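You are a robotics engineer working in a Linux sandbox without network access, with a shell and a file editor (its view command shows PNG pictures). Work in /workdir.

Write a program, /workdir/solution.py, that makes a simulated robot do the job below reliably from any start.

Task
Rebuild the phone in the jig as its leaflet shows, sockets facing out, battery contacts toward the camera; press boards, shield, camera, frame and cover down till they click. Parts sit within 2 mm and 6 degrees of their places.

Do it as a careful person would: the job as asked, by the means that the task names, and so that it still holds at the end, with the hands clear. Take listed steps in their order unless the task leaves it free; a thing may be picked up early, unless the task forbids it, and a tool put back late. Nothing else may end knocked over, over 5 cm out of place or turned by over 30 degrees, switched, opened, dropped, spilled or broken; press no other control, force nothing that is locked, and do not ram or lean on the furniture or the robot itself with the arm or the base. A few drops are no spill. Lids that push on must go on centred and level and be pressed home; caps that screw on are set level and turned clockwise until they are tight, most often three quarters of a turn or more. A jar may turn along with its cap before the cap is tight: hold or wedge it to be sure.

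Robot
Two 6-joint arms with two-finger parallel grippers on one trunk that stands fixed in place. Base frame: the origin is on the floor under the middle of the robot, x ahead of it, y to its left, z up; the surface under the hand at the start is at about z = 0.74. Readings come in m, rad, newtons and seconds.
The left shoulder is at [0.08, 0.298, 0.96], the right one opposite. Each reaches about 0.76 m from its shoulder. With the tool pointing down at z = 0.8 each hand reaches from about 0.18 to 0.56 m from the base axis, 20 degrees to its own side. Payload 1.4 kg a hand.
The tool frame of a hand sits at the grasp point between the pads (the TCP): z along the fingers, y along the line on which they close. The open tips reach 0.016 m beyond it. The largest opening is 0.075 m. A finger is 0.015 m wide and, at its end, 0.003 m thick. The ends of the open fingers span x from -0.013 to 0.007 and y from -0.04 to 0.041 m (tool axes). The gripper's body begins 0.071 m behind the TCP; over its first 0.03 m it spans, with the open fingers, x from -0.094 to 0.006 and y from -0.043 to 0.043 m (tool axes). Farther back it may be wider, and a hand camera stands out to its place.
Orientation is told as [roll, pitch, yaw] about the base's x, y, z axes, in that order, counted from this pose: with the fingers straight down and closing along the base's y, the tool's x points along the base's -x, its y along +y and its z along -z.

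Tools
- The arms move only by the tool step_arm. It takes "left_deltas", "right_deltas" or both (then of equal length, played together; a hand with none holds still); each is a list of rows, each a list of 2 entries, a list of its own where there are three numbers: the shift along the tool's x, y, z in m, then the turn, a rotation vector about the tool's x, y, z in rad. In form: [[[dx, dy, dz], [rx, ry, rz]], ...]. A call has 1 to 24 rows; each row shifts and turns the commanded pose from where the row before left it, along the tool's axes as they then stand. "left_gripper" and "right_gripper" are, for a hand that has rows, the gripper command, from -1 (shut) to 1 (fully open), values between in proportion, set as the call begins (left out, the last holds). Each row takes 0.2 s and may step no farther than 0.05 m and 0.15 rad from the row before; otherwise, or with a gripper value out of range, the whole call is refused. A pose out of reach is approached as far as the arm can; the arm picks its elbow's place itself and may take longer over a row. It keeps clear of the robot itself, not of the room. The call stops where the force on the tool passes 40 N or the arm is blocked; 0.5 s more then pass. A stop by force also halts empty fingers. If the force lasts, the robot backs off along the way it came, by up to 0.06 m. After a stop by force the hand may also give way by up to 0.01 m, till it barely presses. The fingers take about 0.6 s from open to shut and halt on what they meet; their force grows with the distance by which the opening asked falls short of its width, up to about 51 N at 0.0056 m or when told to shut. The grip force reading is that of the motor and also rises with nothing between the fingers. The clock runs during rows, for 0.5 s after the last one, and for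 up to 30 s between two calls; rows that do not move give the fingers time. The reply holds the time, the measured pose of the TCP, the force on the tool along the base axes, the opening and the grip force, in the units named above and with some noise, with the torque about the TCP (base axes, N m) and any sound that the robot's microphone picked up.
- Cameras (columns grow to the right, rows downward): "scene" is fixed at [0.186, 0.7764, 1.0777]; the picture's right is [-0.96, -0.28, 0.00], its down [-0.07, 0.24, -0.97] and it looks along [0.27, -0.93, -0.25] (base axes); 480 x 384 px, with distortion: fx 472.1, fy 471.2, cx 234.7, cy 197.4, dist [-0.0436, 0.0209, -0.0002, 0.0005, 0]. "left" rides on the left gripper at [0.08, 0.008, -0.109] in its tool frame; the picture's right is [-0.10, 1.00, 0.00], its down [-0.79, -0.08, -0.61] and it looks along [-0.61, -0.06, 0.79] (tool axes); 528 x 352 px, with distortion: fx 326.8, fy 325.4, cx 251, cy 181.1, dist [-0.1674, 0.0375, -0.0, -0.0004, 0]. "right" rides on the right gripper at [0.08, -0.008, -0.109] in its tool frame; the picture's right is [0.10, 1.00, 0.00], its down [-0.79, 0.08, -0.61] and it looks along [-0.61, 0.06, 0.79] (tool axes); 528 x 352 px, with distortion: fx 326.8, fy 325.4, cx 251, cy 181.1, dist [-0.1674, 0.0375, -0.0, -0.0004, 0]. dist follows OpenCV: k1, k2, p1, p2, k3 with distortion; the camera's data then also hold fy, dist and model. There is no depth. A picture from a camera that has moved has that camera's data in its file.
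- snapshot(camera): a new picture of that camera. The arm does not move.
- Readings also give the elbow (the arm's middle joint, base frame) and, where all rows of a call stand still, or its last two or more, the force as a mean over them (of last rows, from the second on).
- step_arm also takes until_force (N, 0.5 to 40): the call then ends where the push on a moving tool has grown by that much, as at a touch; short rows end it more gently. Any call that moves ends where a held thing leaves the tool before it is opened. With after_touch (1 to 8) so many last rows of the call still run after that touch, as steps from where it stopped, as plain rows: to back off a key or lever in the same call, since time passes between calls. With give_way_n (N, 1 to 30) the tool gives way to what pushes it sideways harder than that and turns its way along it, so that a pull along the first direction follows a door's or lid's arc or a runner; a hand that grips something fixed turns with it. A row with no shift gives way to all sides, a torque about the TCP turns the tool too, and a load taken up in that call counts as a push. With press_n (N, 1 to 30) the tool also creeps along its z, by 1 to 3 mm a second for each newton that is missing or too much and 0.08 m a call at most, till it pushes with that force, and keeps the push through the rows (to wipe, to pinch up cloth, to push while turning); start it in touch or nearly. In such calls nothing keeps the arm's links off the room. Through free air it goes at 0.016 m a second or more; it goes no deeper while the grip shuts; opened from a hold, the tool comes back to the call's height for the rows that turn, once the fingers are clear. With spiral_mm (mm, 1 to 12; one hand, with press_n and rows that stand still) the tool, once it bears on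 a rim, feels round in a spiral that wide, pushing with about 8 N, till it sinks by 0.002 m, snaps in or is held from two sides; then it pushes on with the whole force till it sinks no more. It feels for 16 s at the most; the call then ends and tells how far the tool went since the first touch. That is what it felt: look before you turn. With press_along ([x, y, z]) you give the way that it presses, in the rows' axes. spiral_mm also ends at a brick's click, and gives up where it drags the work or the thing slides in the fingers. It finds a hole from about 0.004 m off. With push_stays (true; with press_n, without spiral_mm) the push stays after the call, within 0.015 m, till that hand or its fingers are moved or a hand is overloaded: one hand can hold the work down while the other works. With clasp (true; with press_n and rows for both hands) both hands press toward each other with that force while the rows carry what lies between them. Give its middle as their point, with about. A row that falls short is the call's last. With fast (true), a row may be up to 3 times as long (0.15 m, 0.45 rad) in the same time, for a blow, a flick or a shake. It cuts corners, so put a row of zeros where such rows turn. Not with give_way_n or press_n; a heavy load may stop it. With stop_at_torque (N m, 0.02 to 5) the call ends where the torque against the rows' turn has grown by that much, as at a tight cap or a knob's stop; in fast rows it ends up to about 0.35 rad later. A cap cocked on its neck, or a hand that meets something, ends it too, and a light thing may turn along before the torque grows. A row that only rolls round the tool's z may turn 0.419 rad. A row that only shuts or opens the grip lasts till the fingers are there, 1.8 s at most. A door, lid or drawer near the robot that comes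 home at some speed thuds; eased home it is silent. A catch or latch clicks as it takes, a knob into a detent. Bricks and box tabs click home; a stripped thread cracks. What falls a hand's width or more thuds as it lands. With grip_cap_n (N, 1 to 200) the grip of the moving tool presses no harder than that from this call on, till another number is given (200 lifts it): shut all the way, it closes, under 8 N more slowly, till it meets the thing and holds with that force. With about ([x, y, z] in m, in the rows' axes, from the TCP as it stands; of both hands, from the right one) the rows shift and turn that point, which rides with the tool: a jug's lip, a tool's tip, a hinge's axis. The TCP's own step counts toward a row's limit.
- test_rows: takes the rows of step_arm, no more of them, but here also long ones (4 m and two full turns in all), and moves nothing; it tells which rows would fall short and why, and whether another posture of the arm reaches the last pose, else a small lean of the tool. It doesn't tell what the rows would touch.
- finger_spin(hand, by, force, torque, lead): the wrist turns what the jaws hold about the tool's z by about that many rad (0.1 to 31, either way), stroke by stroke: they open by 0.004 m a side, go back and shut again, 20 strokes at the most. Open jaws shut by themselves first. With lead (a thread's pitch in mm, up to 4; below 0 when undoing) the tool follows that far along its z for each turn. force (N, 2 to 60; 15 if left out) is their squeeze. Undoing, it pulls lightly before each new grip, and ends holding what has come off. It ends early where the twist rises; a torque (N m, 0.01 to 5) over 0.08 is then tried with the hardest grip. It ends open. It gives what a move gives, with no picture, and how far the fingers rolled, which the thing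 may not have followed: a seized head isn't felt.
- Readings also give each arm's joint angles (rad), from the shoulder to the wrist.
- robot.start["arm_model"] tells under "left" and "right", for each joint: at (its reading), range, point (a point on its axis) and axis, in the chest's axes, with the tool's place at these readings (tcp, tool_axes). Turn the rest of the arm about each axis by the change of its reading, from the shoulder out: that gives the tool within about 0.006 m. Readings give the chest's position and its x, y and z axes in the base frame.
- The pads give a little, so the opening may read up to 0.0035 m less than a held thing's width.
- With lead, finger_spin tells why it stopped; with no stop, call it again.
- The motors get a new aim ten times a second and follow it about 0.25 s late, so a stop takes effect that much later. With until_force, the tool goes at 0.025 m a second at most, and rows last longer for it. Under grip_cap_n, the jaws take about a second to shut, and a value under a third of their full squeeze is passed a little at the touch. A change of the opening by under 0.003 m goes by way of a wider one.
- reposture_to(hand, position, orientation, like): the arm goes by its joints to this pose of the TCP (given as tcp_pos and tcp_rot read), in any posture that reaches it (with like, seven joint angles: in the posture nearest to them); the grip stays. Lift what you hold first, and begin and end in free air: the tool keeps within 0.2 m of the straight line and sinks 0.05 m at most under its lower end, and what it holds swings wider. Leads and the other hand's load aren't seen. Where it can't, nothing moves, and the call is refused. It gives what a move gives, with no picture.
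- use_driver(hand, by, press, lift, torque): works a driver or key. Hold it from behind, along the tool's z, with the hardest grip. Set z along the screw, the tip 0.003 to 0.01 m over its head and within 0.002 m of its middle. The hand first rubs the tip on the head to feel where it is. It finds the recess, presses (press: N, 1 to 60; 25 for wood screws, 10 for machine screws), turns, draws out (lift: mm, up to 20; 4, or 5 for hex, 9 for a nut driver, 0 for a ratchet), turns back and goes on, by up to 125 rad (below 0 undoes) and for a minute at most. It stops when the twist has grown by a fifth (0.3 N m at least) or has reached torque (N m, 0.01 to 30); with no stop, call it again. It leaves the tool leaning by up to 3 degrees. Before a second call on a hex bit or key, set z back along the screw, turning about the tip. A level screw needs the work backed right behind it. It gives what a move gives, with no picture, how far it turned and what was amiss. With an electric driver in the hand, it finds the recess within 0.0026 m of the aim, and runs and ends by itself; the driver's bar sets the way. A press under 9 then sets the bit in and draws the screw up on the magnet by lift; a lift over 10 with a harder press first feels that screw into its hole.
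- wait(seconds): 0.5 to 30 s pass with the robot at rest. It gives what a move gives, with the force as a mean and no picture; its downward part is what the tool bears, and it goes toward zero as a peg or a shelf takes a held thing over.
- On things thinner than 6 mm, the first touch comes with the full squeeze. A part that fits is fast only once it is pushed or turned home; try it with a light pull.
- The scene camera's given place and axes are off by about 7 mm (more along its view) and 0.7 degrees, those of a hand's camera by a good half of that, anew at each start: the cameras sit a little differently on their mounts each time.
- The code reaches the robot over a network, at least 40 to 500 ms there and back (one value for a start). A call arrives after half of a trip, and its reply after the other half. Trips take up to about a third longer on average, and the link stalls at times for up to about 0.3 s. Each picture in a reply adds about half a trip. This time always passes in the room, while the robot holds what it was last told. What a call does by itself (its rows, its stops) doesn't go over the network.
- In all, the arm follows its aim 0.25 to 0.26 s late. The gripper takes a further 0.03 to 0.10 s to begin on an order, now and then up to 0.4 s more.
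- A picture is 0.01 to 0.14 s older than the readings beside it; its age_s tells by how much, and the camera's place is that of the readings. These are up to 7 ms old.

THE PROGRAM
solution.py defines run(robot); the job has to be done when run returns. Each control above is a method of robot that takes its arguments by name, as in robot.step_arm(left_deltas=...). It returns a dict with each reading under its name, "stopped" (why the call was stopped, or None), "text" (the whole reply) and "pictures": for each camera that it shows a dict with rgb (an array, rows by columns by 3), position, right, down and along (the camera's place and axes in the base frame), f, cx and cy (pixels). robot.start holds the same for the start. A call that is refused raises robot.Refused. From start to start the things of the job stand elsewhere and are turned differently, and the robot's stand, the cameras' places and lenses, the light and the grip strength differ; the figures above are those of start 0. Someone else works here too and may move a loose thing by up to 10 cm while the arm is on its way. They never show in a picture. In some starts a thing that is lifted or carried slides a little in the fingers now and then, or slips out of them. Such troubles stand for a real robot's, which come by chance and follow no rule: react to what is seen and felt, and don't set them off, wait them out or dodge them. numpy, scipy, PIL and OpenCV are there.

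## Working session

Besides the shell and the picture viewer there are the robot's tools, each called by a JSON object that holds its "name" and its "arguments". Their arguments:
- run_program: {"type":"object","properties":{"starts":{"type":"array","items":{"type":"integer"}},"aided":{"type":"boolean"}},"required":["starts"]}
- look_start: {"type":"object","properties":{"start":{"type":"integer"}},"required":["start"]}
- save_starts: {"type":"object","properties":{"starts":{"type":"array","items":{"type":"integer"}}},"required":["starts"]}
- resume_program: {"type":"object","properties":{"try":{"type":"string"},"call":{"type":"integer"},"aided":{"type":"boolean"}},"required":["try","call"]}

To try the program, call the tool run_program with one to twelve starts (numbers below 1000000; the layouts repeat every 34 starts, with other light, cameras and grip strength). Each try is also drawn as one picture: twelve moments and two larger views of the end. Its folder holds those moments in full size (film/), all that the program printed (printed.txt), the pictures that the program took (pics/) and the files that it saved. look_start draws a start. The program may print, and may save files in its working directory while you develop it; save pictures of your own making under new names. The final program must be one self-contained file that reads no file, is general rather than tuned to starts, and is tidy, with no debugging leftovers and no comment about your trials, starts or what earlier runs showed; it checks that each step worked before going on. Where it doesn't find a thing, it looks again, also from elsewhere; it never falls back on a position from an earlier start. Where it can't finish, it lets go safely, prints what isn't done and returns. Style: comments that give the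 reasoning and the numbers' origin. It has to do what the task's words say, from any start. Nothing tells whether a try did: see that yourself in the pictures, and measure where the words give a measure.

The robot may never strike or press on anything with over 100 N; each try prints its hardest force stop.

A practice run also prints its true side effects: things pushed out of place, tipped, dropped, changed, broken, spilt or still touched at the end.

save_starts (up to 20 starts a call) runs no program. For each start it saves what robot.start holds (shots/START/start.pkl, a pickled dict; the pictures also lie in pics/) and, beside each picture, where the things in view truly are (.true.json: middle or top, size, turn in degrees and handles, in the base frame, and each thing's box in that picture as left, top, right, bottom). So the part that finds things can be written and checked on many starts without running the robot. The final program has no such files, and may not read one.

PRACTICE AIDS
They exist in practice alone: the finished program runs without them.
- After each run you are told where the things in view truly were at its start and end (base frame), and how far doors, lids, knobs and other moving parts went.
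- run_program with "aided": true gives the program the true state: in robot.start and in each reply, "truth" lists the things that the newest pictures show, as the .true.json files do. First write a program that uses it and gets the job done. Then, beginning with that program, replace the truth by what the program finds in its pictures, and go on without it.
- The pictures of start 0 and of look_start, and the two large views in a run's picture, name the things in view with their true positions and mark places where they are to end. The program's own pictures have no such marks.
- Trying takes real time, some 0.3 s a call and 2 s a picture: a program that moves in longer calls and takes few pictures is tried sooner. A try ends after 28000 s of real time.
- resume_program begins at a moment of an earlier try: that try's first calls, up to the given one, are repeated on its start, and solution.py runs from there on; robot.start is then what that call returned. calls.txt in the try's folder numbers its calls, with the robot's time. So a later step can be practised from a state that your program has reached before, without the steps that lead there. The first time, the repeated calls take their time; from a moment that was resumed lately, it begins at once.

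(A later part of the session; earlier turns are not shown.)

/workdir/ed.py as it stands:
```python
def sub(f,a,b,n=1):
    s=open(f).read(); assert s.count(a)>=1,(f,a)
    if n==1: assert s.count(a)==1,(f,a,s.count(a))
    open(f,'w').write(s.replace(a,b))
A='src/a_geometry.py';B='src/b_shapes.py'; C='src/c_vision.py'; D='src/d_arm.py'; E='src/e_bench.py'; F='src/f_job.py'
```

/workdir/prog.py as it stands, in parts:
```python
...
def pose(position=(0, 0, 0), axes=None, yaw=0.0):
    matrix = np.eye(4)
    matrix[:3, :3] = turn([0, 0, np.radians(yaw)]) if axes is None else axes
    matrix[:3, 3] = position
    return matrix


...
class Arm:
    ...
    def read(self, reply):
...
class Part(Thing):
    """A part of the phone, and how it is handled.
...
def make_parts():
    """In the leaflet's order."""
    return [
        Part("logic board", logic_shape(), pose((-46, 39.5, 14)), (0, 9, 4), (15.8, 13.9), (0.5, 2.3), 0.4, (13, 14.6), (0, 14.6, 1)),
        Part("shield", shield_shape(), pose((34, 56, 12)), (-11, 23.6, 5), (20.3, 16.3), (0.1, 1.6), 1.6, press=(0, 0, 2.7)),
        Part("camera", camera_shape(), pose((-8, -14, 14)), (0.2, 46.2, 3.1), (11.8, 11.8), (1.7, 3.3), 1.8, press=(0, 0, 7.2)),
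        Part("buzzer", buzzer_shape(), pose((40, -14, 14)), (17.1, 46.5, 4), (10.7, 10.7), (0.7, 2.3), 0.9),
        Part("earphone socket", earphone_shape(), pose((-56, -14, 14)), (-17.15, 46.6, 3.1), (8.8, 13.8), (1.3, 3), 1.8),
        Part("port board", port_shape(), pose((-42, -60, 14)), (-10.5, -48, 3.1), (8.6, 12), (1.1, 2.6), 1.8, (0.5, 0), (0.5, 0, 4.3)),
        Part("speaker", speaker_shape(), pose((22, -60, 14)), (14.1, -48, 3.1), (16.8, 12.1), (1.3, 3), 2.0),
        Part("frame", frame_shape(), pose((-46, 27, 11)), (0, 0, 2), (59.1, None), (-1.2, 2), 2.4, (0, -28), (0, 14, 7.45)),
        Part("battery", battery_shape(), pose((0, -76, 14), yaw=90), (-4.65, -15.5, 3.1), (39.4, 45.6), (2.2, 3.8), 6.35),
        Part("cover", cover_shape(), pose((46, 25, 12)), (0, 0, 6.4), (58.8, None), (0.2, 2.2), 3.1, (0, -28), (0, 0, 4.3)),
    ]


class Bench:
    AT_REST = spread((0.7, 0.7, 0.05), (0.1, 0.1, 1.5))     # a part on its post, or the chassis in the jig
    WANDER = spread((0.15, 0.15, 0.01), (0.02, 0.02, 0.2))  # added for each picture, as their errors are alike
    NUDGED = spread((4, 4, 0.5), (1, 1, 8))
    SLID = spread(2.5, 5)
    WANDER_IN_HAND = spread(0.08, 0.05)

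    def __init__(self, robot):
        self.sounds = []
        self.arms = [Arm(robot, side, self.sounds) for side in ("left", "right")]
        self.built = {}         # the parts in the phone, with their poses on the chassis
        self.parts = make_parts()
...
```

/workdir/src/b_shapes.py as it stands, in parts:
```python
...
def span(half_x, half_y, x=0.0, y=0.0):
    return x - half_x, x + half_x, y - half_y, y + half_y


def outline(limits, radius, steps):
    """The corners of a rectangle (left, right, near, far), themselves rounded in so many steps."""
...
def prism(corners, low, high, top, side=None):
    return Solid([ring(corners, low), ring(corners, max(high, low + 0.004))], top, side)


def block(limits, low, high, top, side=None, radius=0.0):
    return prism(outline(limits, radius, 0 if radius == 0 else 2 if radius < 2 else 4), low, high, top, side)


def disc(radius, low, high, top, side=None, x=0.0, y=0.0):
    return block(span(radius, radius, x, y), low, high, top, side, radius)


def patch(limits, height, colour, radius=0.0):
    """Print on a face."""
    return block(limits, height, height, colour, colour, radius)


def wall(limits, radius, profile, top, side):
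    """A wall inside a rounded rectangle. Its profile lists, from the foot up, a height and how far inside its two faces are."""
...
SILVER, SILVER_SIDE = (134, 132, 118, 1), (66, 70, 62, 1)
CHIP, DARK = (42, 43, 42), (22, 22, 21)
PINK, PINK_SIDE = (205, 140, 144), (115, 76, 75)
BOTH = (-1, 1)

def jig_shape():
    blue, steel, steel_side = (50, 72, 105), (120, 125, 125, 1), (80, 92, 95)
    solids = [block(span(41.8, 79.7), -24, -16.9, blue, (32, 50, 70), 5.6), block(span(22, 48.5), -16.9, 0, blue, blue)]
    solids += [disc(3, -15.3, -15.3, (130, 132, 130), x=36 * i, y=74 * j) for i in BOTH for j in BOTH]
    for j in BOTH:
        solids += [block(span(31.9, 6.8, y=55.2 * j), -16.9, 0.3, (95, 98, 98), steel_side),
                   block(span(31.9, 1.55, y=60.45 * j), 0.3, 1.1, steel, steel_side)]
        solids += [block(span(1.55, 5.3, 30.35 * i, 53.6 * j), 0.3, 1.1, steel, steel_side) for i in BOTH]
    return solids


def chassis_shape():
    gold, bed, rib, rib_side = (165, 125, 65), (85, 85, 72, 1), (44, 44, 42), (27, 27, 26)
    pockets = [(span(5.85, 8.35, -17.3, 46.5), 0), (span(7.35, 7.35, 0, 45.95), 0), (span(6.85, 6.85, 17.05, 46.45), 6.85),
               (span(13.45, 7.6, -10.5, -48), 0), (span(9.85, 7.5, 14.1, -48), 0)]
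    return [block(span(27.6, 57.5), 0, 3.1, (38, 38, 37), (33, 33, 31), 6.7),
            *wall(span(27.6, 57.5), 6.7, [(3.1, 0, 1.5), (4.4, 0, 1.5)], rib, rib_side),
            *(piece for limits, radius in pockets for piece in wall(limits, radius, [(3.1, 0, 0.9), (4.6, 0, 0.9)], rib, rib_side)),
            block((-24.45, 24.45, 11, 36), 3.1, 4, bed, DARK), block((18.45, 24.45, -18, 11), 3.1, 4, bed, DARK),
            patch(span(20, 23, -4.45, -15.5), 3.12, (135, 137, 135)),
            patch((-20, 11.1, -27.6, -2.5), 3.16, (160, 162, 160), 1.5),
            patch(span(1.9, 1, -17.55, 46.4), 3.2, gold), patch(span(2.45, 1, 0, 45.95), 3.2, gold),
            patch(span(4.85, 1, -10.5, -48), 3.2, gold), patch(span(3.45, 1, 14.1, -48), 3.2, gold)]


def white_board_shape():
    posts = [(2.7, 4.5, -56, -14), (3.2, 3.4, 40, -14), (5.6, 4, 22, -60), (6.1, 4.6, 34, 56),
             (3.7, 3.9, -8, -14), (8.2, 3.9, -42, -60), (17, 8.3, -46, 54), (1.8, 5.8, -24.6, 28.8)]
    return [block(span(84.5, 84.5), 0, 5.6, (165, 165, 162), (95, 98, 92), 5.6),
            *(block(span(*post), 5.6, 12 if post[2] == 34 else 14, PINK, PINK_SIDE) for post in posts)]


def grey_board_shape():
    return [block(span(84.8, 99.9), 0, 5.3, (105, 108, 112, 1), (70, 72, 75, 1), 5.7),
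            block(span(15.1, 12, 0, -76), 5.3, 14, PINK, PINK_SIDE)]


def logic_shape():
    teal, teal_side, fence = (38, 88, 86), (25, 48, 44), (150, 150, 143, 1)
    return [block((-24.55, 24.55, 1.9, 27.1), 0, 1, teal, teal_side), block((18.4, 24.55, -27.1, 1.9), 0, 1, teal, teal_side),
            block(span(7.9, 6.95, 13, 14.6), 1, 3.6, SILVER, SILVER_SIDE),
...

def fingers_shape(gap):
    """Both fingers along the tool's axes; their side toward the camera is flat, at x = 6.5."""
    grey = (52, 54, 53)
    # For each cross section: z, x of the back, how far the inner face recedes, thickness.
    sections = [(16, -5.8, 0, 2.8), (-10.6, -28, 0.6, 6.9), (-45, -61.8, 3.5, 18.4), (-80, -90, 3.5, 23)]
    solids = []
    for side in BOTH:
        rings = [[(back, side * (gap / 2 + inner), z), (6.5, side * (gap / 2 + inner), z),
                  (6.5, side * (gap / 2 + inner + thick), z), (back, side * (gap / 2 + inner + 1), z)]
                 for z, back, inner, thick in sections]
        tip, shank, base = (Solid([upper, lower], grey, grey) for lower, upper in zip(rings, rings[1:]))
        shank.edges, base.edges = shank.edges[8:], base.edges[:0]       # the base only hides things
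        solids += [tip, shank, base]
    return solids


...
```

```bash
cd /workdir; python3 - <<'E'
from ed import *
s=open(B).read()
a=s.index('def jig_shape'); b=s.index('def fingers_shape')
s=s[:a]+'''def jig_shape():
    blue, steel, steel_side = (50, 68, 92), (120, 122, 115, 1), (75, 84, 84)
    solids = [block(span(41.8, 79.8), -24, -16.9, blue, (32, 50, 70), 5.5), block(span(22, 48), -16.9, 0, blue, blue)]
    solids += [disc(3, -15.35, -15.35, (130, 132, 130), x=36.1 * i, y=74.1 * j) for i in BOTH for j in BOTH]
    for j in BOTH:
        solids += [block(span(32.1, 7.05, y=54.95 * j), -16.9, 0.7, (62, 63, 59), steel_side),
                   block(span(32.1, 1.65, y=60.35 * j), 0.7, 1.35, steel, steel_side)]
        solids += [block(span(1.65, 5.4, 30.45 * i, 53.3 * j), 0.7, 1.35, steel, steel_side) for i in BOTH]
    return solids


def chassis_shape():
    gold, bed, rib, rib_side = (160, 128, 70), (62, 62, 52), (43, 43, 39), (26, 26, 23)
    pockets = [(span(6, 8.65, -17.5, 46.5), 0), (span(7.5, 7.5, 0, 46.2), 0), (span(7.1, 7.1, 17.2, 46.85), 7.1),
               (span(13.5, 7.85, -10.4, -48.05), 0), (span(10, 7.85, 14.05, -48.05), 0), (span(21, 24.05, -4.45, -15.6), 0)]
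    bevelled = [(3.1, 0, 0.85), (3.6, 0, 0.85), (4.9, 0, 0.1)]
    return [block(span(27.4, 57.5), 0, 3.1, (39, 38, 35), rib_side, 6.6),
            *wall(span(27.4, 57.5), 6.6, [(3.1, 0, 1.3), (4.2, 0, 1.3), (5.1, 0.9, 1.3)], rib, rib_side),
            *(piece for limits, radius in pockets for piece in wall(limits, radius, bevelled, rib, rib_side)),
            block((-24.7, 24.7, 10.9, 35.6), 3.1, 5, bed, DARK), block((18.6, 24.7, -19.1, 10.9), 3.1, 5, bed, DARK),
            patch(span(20.15, 23.2, -4.45, -15.6), 3.11, (135, 137, 135)),
            patch(span(15.6, 12.6, -4.4, -15.1), 3.14, (160, 162, 160), 1.5),
            patch(span(1.9, 1.05, -17.5, 46.5), 3.14, gold), patch(span(2.45, 1.05, 0, 46.2), 3.14, gold),
            patch(span(4.9, 1.05, -10.4, -48.05), 3.14, gold), patch(span(3.5, 1.05, 14.05, -48.05), 3.14, gold)]


def white_board_shape():
    posts = [(2.8, 4.35, -56, -14), (3.3, 3.3, 40, -14), (5.8, 3.85, 22, -60), (6.35, 4.1, 34, 56),
             (3.85, 3.8, -8, -14), (8.4, 3.8, -42, -60), (16.9, 7.1, -46, 54.4), (1.85, 5.9, -24.55, 29.2)]
    return [block(span(84.55, 84.55), 0, 5.6, (165, 165, 162), (100, 104, 95), 5.6),
            *(block(span(*post), 5.6, 13.5, PINK, PINK_SIDE) for post in posts)]


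def grey_board_shape():
    return [block(span(84.65, 99.8), 0, 5.6, (105, 108, 112, 1), (70, 72, 75, 1), 5.6),
            block(span(15, 12.1, 0, -76), 5.6, 13.5, PINK, PINK_SIDE)]


def logic_shape():
    teal, teal_side, fence = (42, 78, 72), (34, 60, 54), (150, 150, 140, 1)
    return [block((-24.55, 24.55, 2.05, 27.1), 0, 0.75, teal, teal_side), block((18.45, 24.55, -27.1, 2.05), 0, 0.75, teal, teal_side),
            block(span(8, 7.1, 13, 14.85), 0.75, 3.1, SILVER, SILVER_SIDE),
            block(span(8.2, 6, -11.1, 14.85), 0.75, 2.4, fence, fence), patch(span(7.8, 5.6, -11.1, 14.85), 2.4, (38, 42, 42))]


def shield_shape():
    return [block(span(10.25, 8.3), 0, 2.65, (155, 155, 138, 1), SILVER_SIDE),
            *(patch(span(0.4, 0.4, 3.5 * i, -4.3), 2.65, CHIP) for i in range(-2, 3))]


def buzzer_shape():
    return [disc(5.35, 0, 4.45, (140, 112, 60, 1), (80, 65, 31, 1)), disc(3.65, 4.45, 4.45, CHIP, CHIP)]


def earphone_shape():
    return [block(span(4.4, 6.9), 0, 4.7, (50, 82, 126), (34, 51, 75)), patch(span(3.45, 1.65, -0.45, -3.3), 4.7, (125, 105, 60, 1))]


def camera_shape():
    return [block(span(5.9, 5.9), 0, 5.15, SILVER, SILVER_SIDE), disc(4.35, 5.15, 7.1, (45, 45, 45), (28, 28, 28)),
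            disc(2.35, 7.1, 7.1, (50, 58, 68))]


def speaker_shape():
    return [block(span(8.35, 6.05), 0, 4.65, (40, 41, 37), (33, 33, 29)),
            patch(span(7.35, 5.1), 4.67, (130, 130, 120, 1), 2.6), patch(span(5.55, 3.35), 4.7, (55, 57, 58), 1.9)]


def port_shape():
    return [block(span(12.05, 6.3), 0, 0.95, (44, 96, 47), (40, 76, 40)),
            block(span(4.4, 3.55, 0.5, -3.15), 0.95, 3.95, SILVER, SILVER_SIDE),
            block(span(4.4, 2.85, 0.4, 3.3), 0.95, 3.8, CHIP, DARK), block(span(1.8, 1.8, -8.6), 0.95, 2.35, (120, 100, 50))]


def frame_shape():
    white = (165, 171, 162)         # top and sides alike: the steps between them show in few lights
    left, right, near, far = -25.3, 16.15, -39.3, 8.25      # the battery's window
    deck = outline(span(27.6, 57.75), 6.7, 3)
    pieces = [np.vstack([deck[deck[:, 1] > 0], [(-27.6, far), (27.6, far)]]),
              np.vstack([deck[deck[:, 1] < 0], [(27.6, near), (-27.6, near)]]),
              outline((-27.6, left, near, far), 0, 0), outline((right, 27.6, near, far), 0, 0)]
    screws = [(-21.5, 49.55), (-21.5, 13.9), (21.4, 29.75), (21.4, 13.9), (20.35, -42.5), (-0.05, -53.35)]
    return [*wall(span(29.7, 59.8), 8.85, [(0, 0, 1.6), (3.45, 0, 1.6)], white, white),
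            *wall(span(27.6, 57.75), 6.7, [(3.45, 0, 1.2), (6.75, 0, 1.2)], white, white),
            *(prism(piece, 6.75, 7.7, white, white) for piece in pieces),
            patch(span(6.6, 6, 0, 46.1), 7.7, (70, 55, 58, 1)),
            *(patch(span(0.95, 0.95, x, y), 7.7, (65, 68, 62)) for x, y in screws)]


def battery_shape():
    yellow = (125, 128, 40)
    return [block(span(19.7, 22.8), 0, 6.05, (42, 42, 38), (30, 33, 30), 0.85),
            patch((-18.75, 18.75, -22.3, -17.3), 6.05, yellow), patch((-11.6, 11.6, -2.1, 6.1), 6.05, yellow),
            patch((-17.15, -5.9, 19, 22.7), 6.05, (135, 110, 60))]      # the contacts, at the end of +y


def cover_shape():
    red = (140, 45, 45)
    return [block(span(29.25, 59.35), 0, 4.85, red, red, 8.55),
            patch(span(5.35, 5.35, 0.05, 46.4), 4.85, (40, 36, 36, 1), 4), disc(1.9, 4.85, 4.85, (190, 185, 165), x=11.15, y=46.5)]


'''+s[b:]
open(B,'w').write(s)
s=open(E).read()
a=s.index('        Part("logic board"'); b=s.index('    ]\n\n\nclass Bench')
s=s[:a]+'''        Part("logic board", logic_shape(), pose((-46, 39.5, 14.15)), (0.05, 8.8, 4.95), (15.8, 13.9), (0.3, 2.1), 0.3, (13, 14.85), (0, 14.85, 0.75)),
        Part("shield", shield_shape(), pose((34, 56, 12)), (-11, 23.6, 5.45), (20.3, 16.3), (0.1, 1.6), 1.9, press=(0, 0, 2.65)),
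        Part("camera", camera_shape(), pose((-8, -14, 13.95)), (0.05, 46.1, 3.2), (11.8, 11.8), (1.7, 3.3), 1.7, press=(0, 0, 7.1)),
        Part("buzzer", buzzer_shape(), pose((40, -14, 13.9)), (17.15, 46.7, 3.6), (10.7, 10.7), (0.8, 2.4), 1.3),
        Part("earphone socket", earphone_shape(), pose((-56, -14, 14)), (-17.55, 46.45, 3.1), (8.8, 13.8), (1.3, 3), 1.8),
        Part("port board", port_shape(), pose((-42, -60, 14.05)), (-10.45, -47.95, 3.5), (8.6, 12), (1, 2.5), 1.5, (0.5, 0), (0.5, 0, 3.95)),
        Part("speaker", speaker_shape(), pose((22, -60, 13.9)), (14.05, -48, 3.2), (16.8, 12.1), (1.3, 3), 1.9),
        Part("frame", frame_shape(), pose((-46, 27, 11.25)), (0.1, -0.1, 2.2), (59.1, None), (-1.2, 2), 2.6, (0, -28), (0, 14, 7.7)),
        Part("battery", battery_shape(), pose((0, -76, 13.85), yaw=90), (-4.4, -15.6, 3.1), (39.4, 45.6), (2.3, 3.9), 6.8),
        Part("cover", cover_shape(), pose((46, 25, 11.8)), (0.1, -0.1, 6.25), (58.8, None), (0.6, 2.6), 3.6, (0, -28), (0, 0, 4.85)),
'''+s[b:]
open(E,'w').write(s)
E
grep -v '^$' runs/038*/printed.txt | sed -n '/===== battery/,$p' | grep -v '^  creep' | head -40 | cut -c1-190; grep -v '^$' runs/034*/printed.txt | sed -n '/===== battery/,$p' | grep -v '^  creep\|^ look' | cut -c1-190
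```

```text
===== battery
.ck 709 t=653.8 real=972
pick[709] battery right 0 30
 look[711] r 0.2s q0.72 d [ 3.6 -1.9  2.1 -0.5 -0.7 -0. ] gre0.54 bat0.77 cov0.90 fin0.76
 look[715] r 0.2s q0.76 d [ 0.8 -0.5  0.3  0.3 -0.   0.1] gre0.52 bat0.83 cov0.89 fin0.79
 look[718] r 0.2s q0.74 d [ 0.5  0.  -0.   0.1 -0.   0. ] gre0.53 bat0.80 cov0.91 fin0.79
 look[720] r 0.2s q0.75 d [ 0.  -0.3 -0.1 -0.  -0.   0. ] gre0.56 bat0.80 cov0.89 fin0.71
picked[721] tip [-0.  -0.2  2.4] rot [ 0.7 -0.   0.4] 39.0
.ck 721 t=669.3 real=992
 look[723] r 0.3s q0.68 d [-1.1  1.2  0.8  0.2  0.1  0.1] jig0.64 cha0.69 fin0.62 bat0.75
.look[723]  edge [ 4.5 -2.6 49.2 -0.2  0.1  0.2] F [-3.3 -3.  -0.4] tips [-0.  -0.3  2.6] 39.0
 look[728] r 0.4s q0.61 d [-0.2  0.5 -0.  -0.1  0.  -0. ] jig0.50 cha0.71 fin0.68 bat0.65
.look[728]  edge [-0.6  0.3 13.3 -0.2 -0.2 -0.3] F [1.7 1.6 0.2] tips [-0.  -0.3  2.6] 39.0
 look[731] r 0.3s q0.56 d [-0.   0.3  0.8  0.  -0.  -0. ] jig0.46 cha0.68 fin0.68 bat0.65
.look[731]  edge [-0.1 -0.6  8.  -0.5 -0.4 -0.3] F [-1.1 -1.1  1.7] tips [-0.  -0.3  2.6] 39.0
hover[731]  edge [-0.1 -0.6  8.  -0.5 -0.4 -0.3] F [-1.1 -1.1  1.7] tips [-0.  -0.3  2.6] 39.0
 look[737] r 0.5s q0.58 d [-1.4  0.4 -0.2  0.1  0.1  0.1] jig0.47 cha0.73 fin0.68 bat0.69
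.look[737]  edge [-0.4  0.1  4.6 -0.2 -0.4  0. ] F [0.6 0.5 1.6] tips [-0.  -0.2  2.6] 39.0
  steer[737] (-0.1 -0.6 8.0|1.1 -1.1 1.7) (0.4 -1.1 5.8|2.2 -3.8 0.0) (0.2 -1.3 5.4|2.1 -2.9 0.7) (-0.4 0.3 5.8|1.5 -1.6 0.3) (-0.4 0.3 5.8|0.2 -0.2 0.9) (-0.4 1.0 5.3|-0.5 0.6 1.6)
 look[743] r 0.5s q0.57 d [-0.3  0.2  0.4  0.  -0.  -0. ] jig0.45 cha0.73 fin0.68 bat0.64
.look[743]  edge [-0.4  0.2  4.4  0.  -0.3 -0. ] F [1.  0.2 4. ] tips [-0.  -0.3  2.6] 39.0
  steer[743] (-0.4 0.1 4.6|-0.5 0.6 1.6) (-0.4 0.1 4.2|2.0 -3.4 2.5) (-0.7 0.3 4.5|-0.5 1.4 2.8) (-0.8 0.3 4.3|1.6 -3.1 2.3) (-0.8 0.2 4.3|-0.4 0.1 2.7) (-0.6 0.3 4.3|-0.2 1.0 4.0)
 look[749] r 0.5s q0.58 d [ 0.   0.1  0.6  0.  -0.1 -0. ] jig0.45 cha0.75 fin0.69 bat0.67
.look[749]  edge [-0.4  0.3  4.4 -0.  -0.3 -0. ] F [-1.   0.2  3.9] tips [ 0.  -0.3  2.7] 39.0
  steer[749] (-0.4 0.2 4.4|-0.2 1.0 4.0) (-0.5 0.3 4.4|-0.3 0.3 2.5) (-0.5 -0.0 4.1|3.8 -6.2 3.3) (-0.6 0.1 4.1|1.3 -3.6 4.2) (-0.6 0.1 4.2|1.0 -3.2 3.1) (-0.5 -0.1 3.9|-0.2 -1.0 3.9)
 look[755] r 0.4s q0.58 d [-0.3  0.1  0.3  0.1 -0.1  0. ] jig0.45 cha0.74 fin0.69 bat0.66
.look[755]  edge [-0.4  0.3  4.3  0.1 -0.3 -0.1] F [-4.2 -1.2  4.1] tips [ 0.  -0.3  2.7] 39.0
  steer[755] (-0.4 0.3 4.4|-0.2 -1.0 3.9) (-0.2 0.5 4.4|0.2 0.0 4.1) (-0.3 0.5 4.4|0.2 0.1 4.8) (-0.3 0.5 4.5|-0.8 0.7 4.9) (-0.4 0.3 4.4|2.4 -4.2 4.9) (-0.5 0.4 4.4|1.3 -4.2 4.1)
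 look[759] r 0.6s q0.59 d [-0.2  0.2  0.5  0.  -0.   0. ] jig0.48 cha0.74 fin0.69 bat0.68
.look[759]  edge [-0.4  0.3  4.3  0.  -0.3 -0.1] F [-0.1  1.1  4.5] tips [ 0.  -0.3  2.7] 39.0
  steer[759] (-0.4 0.3 4.3|1.3 -4.2 4.1) (-0.2 0.5 4.7|-1.0 0.5 3.7) (-0.4 0.3 4.3|0.5 -1.0 3.5) (-0.3 0.2 4.1|-1.1 -0.1 4.5)
 look[765] r 0.4s q0.58 d [-0.3  0.2  0.3  0.  -0.1  0. ] jig0.46 cha0.74 fin0.69 bat0.67
.look[765]  edge [-0.4  0.4  4.3  0.1 -0.4 -0.1] F [-2.  -0.1  5.6] tips [ 0.  -0.3  2.7] 39.0
  steer[765] (-0.4 0.3 4.3|-1.1 -0.1 4.5) (-0.4 0.3 4.2|3.0 -4.2 4.1) (-0.5 0.3 4.3|0.9 -4.5 5.7) (-0.5 0.5 4.3|0.7 -4.6 5.3) (-0.4 0.4 4.3|-0.9 -1.3 5.2) (-0.4 0.4 4.3|0.1 -2.0 5.6)
 look[771] r 0.4s q0.61 d [-0.1  0.2  0.4  0.  -0.  -0.1] jig0.50 cha0.75 fin0.69 bat0.73
.look[771]  edge [-0.4  0.3  4.3  0.  -0.4 -0.1] F [-1.2  0.1  6.2] tips [ 0.  -0.4  2.7] 39.0
  steer[771] (-0.4 0.4 4.3|0.1 -2.0 5.6) (-0.4 0.2 3.9|2.5 -5.9 5.0) (-0.5 0.3 4.2|0.8 -4.1 4.5) (-0.5 0.3 4.1|1.6 -4.2 4.9) (-0.5 0.3 4.1|1.8 -3.3 6.8) (-0.4 0.2 4.2|-0.1 -1.2 6.2)
 look[777] r 0.4s q0.60 d [-0.2  0.4  0.1  0.1 -0.   0. ] jig0.48 cha0.75 fin0.69 bat0.70
.look[777]  edge [-0.4  0.3  4.3 -0.  -0.4 -0.1] F [-1.7 -0.6  4.4] tips [ 0.  -0.4  2.7] 39.0
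  steer[777] (-0.4 0.3 4.3|-0.1 -1.2 6.2) (-0.1 0.4 4.3|-0.1 -0.0 5.8) (-0.1 0.4 4.4|-0.6 -0.0 6.4) (-0.1 0.4 4.4|-0.2 0.9 5.6) (-0.2 0.4 4.2|-0.1 -2.1 6.2) (-0.2 0.4 4.5|0.6 -1.7 4.4)
===== battery
.ck 565 t=552.9 real=906
pick[565] battery right 0 20
picked[585] tip [-0.  -0.2  3. ] rot [ 0.6  0.4 -0. ] 38.9
.ck 585 t=573.8 real=927
.look[587]  edge [ 0.7  1.4 49.   0.3  0.7  0.2] F [-4.6 -3.5 -0.3] tips [-0.1 -0.2  3. ] 38.9
.look[598]  edge [ 1.2 -0.5 12.4 -0.2 -0.3 -0. ] F [-1.  -0.3 -0.9] tips [-0.1 -0.2  3. ] 38.9
.look[605]  edge [-0.1  0.2 10.7 -0.1 -0.1  0. ] F [-2.  -1.7  0.7] tips [-0.1 -0.1  3. ] 38.9
hover[605]  edge [-0.1  0.2 10.7 -0.1 -0.1  0. ] F [-2.  -1.7  0.7] tips [-0.1 -0.1  3. ] 38.9
.look[611]  edge [-0.3 -0.1  6.1 -0.2 -0.4 -0.3] F [-6.5 -4.6  1.3] tips [-0.  -0.1  3. ] 38.9
  steer[611] (-0.1 0.2 10.7|1.6 -2.1 0.7) (0.2 -0.9 7.9|3.4 -4.7 -0.1) (-1.2 -0.2 6.2|2.2 -2.9 0.2) (-0.8 -0.2 6.3|1.8 -2.7 0.7) (-0.4 0.1 6.4|2.3 -1.4 -0.1) (-0.6 -0.1 5.7|4.3 -6.7 1.3)
.look[615]  edge [ 0.  -0.2  3.5 -0.3 -0.5 -0.2] F [4.1 4.1 1.8] tips [-0.  -0.1  3. ] 38.9
  steer[615] (-0.3 -0.1 6.1|4.3 -6.7 1.3) (0.0 -0.0 5.9|0.8 -2.1 -0.4) (0.4 -0.6 3.8|3.5 -4.3 1.2) (-0.0 -0.0 4.5|-3.9 4.3 1.8)
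rubbed[615]  edge [ 0.  -0.2  3.5 -0.3 -0.5 -0.2] F [4.1 4.1 1.8] tips [-0.  -0.1  3. ] 38.9
  weigh 115.3 [ 0.   0.3  0.1  0.4 -0.3 -0.3]
  weigh 131.8 [ 0.  -0.1  0.6  0.4 -0.  -0.2]
  weigh 60.5 [ 0.9 -1.5  2.4 -0.7 -4.4 -3.6]
  weigh 82.3 [ 0.8 -1.1  2.2  0.1 -1.2 -0.9]
  weigh 41.2 [ 0.5  0.3  3.   6.4 -1.4 -0.9]
  weigh 34.1 [ 0.3  0.2  2.9  5.9  0.1 -0.4]
  weigh 74.4 [ 0.6 -1.1  2.2 -0.2  1.5  0.7]
  weigh 60.2 [ 0.7 -1.3  2.4 -0.5  0.9  0.6]
  weigh 73.0 [ 0.9 -1.5  2.5 -1.  -0.7 -0.3]
  weigh 76.0 [ 0.9 -1.4  2.4 -0.9 -1.3 -0.8]
INSPECT[622] battery [-0.5  0.1  0.6  0.4 -0.   0.1] sd [0.2 0.2 0.2 0.2 0.3 0.3] False 0
   TRUTH[622] battery xy [ 0.7 -0.5] yaw 0.0 tilt 0 [0.767, 0.774] chassis [0.523, -0.002, 0.767] -90.0
===== cover
.ck 622 t=608.7 real=981
pick[622] cover right 0 25
picked[656] tip [-0.  -1.7  0.5] rot [-0.4 -0.1  0. ] 58.0
.ck 656 t=640.8 real=1016
.look[658]  edge [ 0.9  2.9 50.3 -5.4  0.4  0.1] F [-5.4 -5.4 -0.9] tips [ -0.  -29.9   0.5] 58.0
.look[661]  edge [ 0.9  3.1 11.1 -6.4 -0.3  0. ] F [-2.8 -2.2 -0.2] tips [ -0.  -29.9   0.5] 58.0
.look[666]  edge [-0.4  4.7  4.  -6.3 -0.1 -0.1] F [-3.3 -2.1  0.9] tips [ -0.  -29.9   0.5] 58.0
hover[666]  edge [-0.4  4.7  4.  -6.3 -0.1 -0.1] F [-3.3 -2.1  0.9] tips [ -0.  -29.9   0.5] 58.0
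.look[675]  edge [-0.1  3.7 -0.1 -6.5 -0.3  0.1] F [1.2 1.5 0.6] tips [ -0.  -30.    0.5] 58.0
  steer[675] (-0.4 4.7 4.0|1.9 -3.4 0.9) (-0.2 4.9 4.1|-0.6 1.6 0.8) (-0.6 4.5 3.8|-0.4 -0.1 0.8) (0.9 2.4 0.6|3.2 -3.2 0.8) (0.8 2.4 0.7|2.9 -4.2 -0.3) (0.4 2.4 0.8|1.0 -1.2 0.8) (-0.8 4.0 
.look[682]  edge [-0.1 -0.5 -0.8 -7.2 -0.4 -0.1] F [ 1.9 -0.2 -0.6] tips [ -0.  -30.    0.5] 58.0
  steer[682] (-0.1 3.7 -0.1|-1.4 1.3 0.6) (0.7 3.1 -1.2|-0.4 0.9 -0.5) (0.9 1.5 -1.2|2.7 -3.4 -1.0) (0.3 0.8 -1.5|3.3 -3.9 0.6) (-0.3 -0.7 -1.2|4.7 -5.6 -1.2) (-0.1 -0.4 -0.9|1.2 -1.1 0.2) (
.look[689]  edge [ 0.1 -1.  -2.4 -6.6 -1.3 -0.1] F [-0.3 -1.4 -1.3] tips [ -0.  -30.    0.5] 58.0
  steer[689] (-0.1 -0.5 -0.8|0.3 1.9 -0.6) (-0.0 -0.5 -1.5|-4.6 7.4 -0.1) (0.3 -0.9 -2.4|2.8 -1.5 -1.0) (-0.2 -0.9 -2.2|2.7 -1.3 -1.2) (-0.1 -0.4 -3.9|-4.9 8.4 -0.5) (0.4 -1.0 -3.7|3.4 -4.1 
.look[696]  edge [ 0.2 -0.8 -3.7 -5.6 -2.2 -0.2] F [ 6.4  2.8 -1.1] tips [ -0.  -30.    0.5] 58.0
  steer[696] (0.1 -1.0 -2.4|1.4 -0.4 -1.3) (0.2 -0.8 -3.7|-1.9 5.7 -1.6) (0.4 -1.0 -4.1|1.0 -0.9 0.4) (0.4 -0.9 -3.9|-0.0 1.3 -0.7) (0.5 -0.9 -4.2|-2.7 4.4 -0.3) (0.4 -0.9 -4.3|-0.1 3.1 -0.8
.look[703]  edge [-0.3  1.4  0.3 -1.8 -2.4 -0.1] F [ 3.4  0.8 -0.1] tips [ -0.2 -29.9   0.2] 58.0
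  steer[703] (0.2 -0.8 -3.7|-2.5 6.5 -1.1) (0.2 -1.0 -3.9|-1.2 4.4 -0.3) (0.2 -1.0 -4.0|-0.6 4.1 -0.0) (-0.0 -1.0 -3.6|-1.1 4.2 0.2) (0.1 -1.0 -3.7|-0.1 2.7 -0.1) (-0.1 -0.7 -5.4|-1.2 3.8 -0
hooked[703]  edge [-0.3  1.4  0.3 -1.8 -2.4 -0.1] F [ 3.4  0.8 -0.1] tips [ -0.2 -29.9   0.2] 58.0
.push[704] [0 0] 1.5 edge [ 0.1  1.4 -0.5 -1.5 -2.8 -0.1] F [4.7 2.7 1.3] tips [ -0.2 -29.9   0.2] 58.0
.push[705] [0 0] 3 edge [ 0.   1.2 -2.  -1.5 -2.8 -0. ] F [3.  0.  1.4] tips [ -0.2 -29.9   0.2] 58.0
.push[706] [0 0] 5 edge [ 0.2  1.  -2.5 -1.5 -2.8 -0. ] F [3.1 1.5 3.8] tips [ -0.2 -29.9   0.2] 58.0
.push[707] [0 0] 8 edge [ 0.5  0.3 -3.5 -1.6 -2.8 -0.1] F [ 1.8 -0.1  5. ] tips [ -0.2 -29.9   0.2] 58.0
  weigh 157.5 [ 0.2 -0.2  0.4  0.3  0.1  0.1]
  weigh 195.0 [ 0.5 -0.6  1.2 -0.  -0.2  0.1]
  weigh 191.2 [ 0.5 -0.6  1.4 -0.1 -0.3  0.1]
  weigh 191.1 [ 0.5 -0.6  1.3 -0.  -0.3  0.1]
  weigh 191.2 [ 0.5 -0.6  1.3 -0.  -0.2  0.1]
  weigh 191.5 [ 0.5 -0.6  1.3 -0.  -0.2  0.1]
  weigh 191.1 [ 0.5 -0.6  1.3 -0.1 -0.2  0.2]
  weigh 192.9 [ 0.5 -0.6  1.4 -0.1 -0.3  0.2]
  weigh 193.4 [ 0.5 -0.6  1.4 -0.1 -0.3  0.2]
  weigh 192.3 [ 0.5 -0.6  1.4 -0.1 -0.3  0.2]
INSPECT[714] cover [-0.1 -0.3  1.2 -0.  -0.2  0.4] sd [0.2 0.2 0.1 0.1 0.2 0.2] False 0
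   TRUTH[714] cover xy [-0.  0.] yaw 0.0 tilt 0 [0.772, 0.776] chassis [0.523, -0.002, 0.767] -90.0
NUDGE[714]
TOUCH[714] cover
   [738] t=724.1  ['heard: snap']
.push[738] [0. 0.] 2.5 [ 3.  -1.2  1.7]
INSPECT[744] cover [-0.5 -0.4  0.  -0.5 -0.7  0.1] sd [0.1 0.1 0.2 0.1 0.2 0.1] True 0
   TRUTH[744] cover xy [-0.  0.] yaw 0.0 tilt 0 [0.771, 0.775] chassis [0.523, -0.002, 0.767] -90.0
END calls 745 real 1169
```

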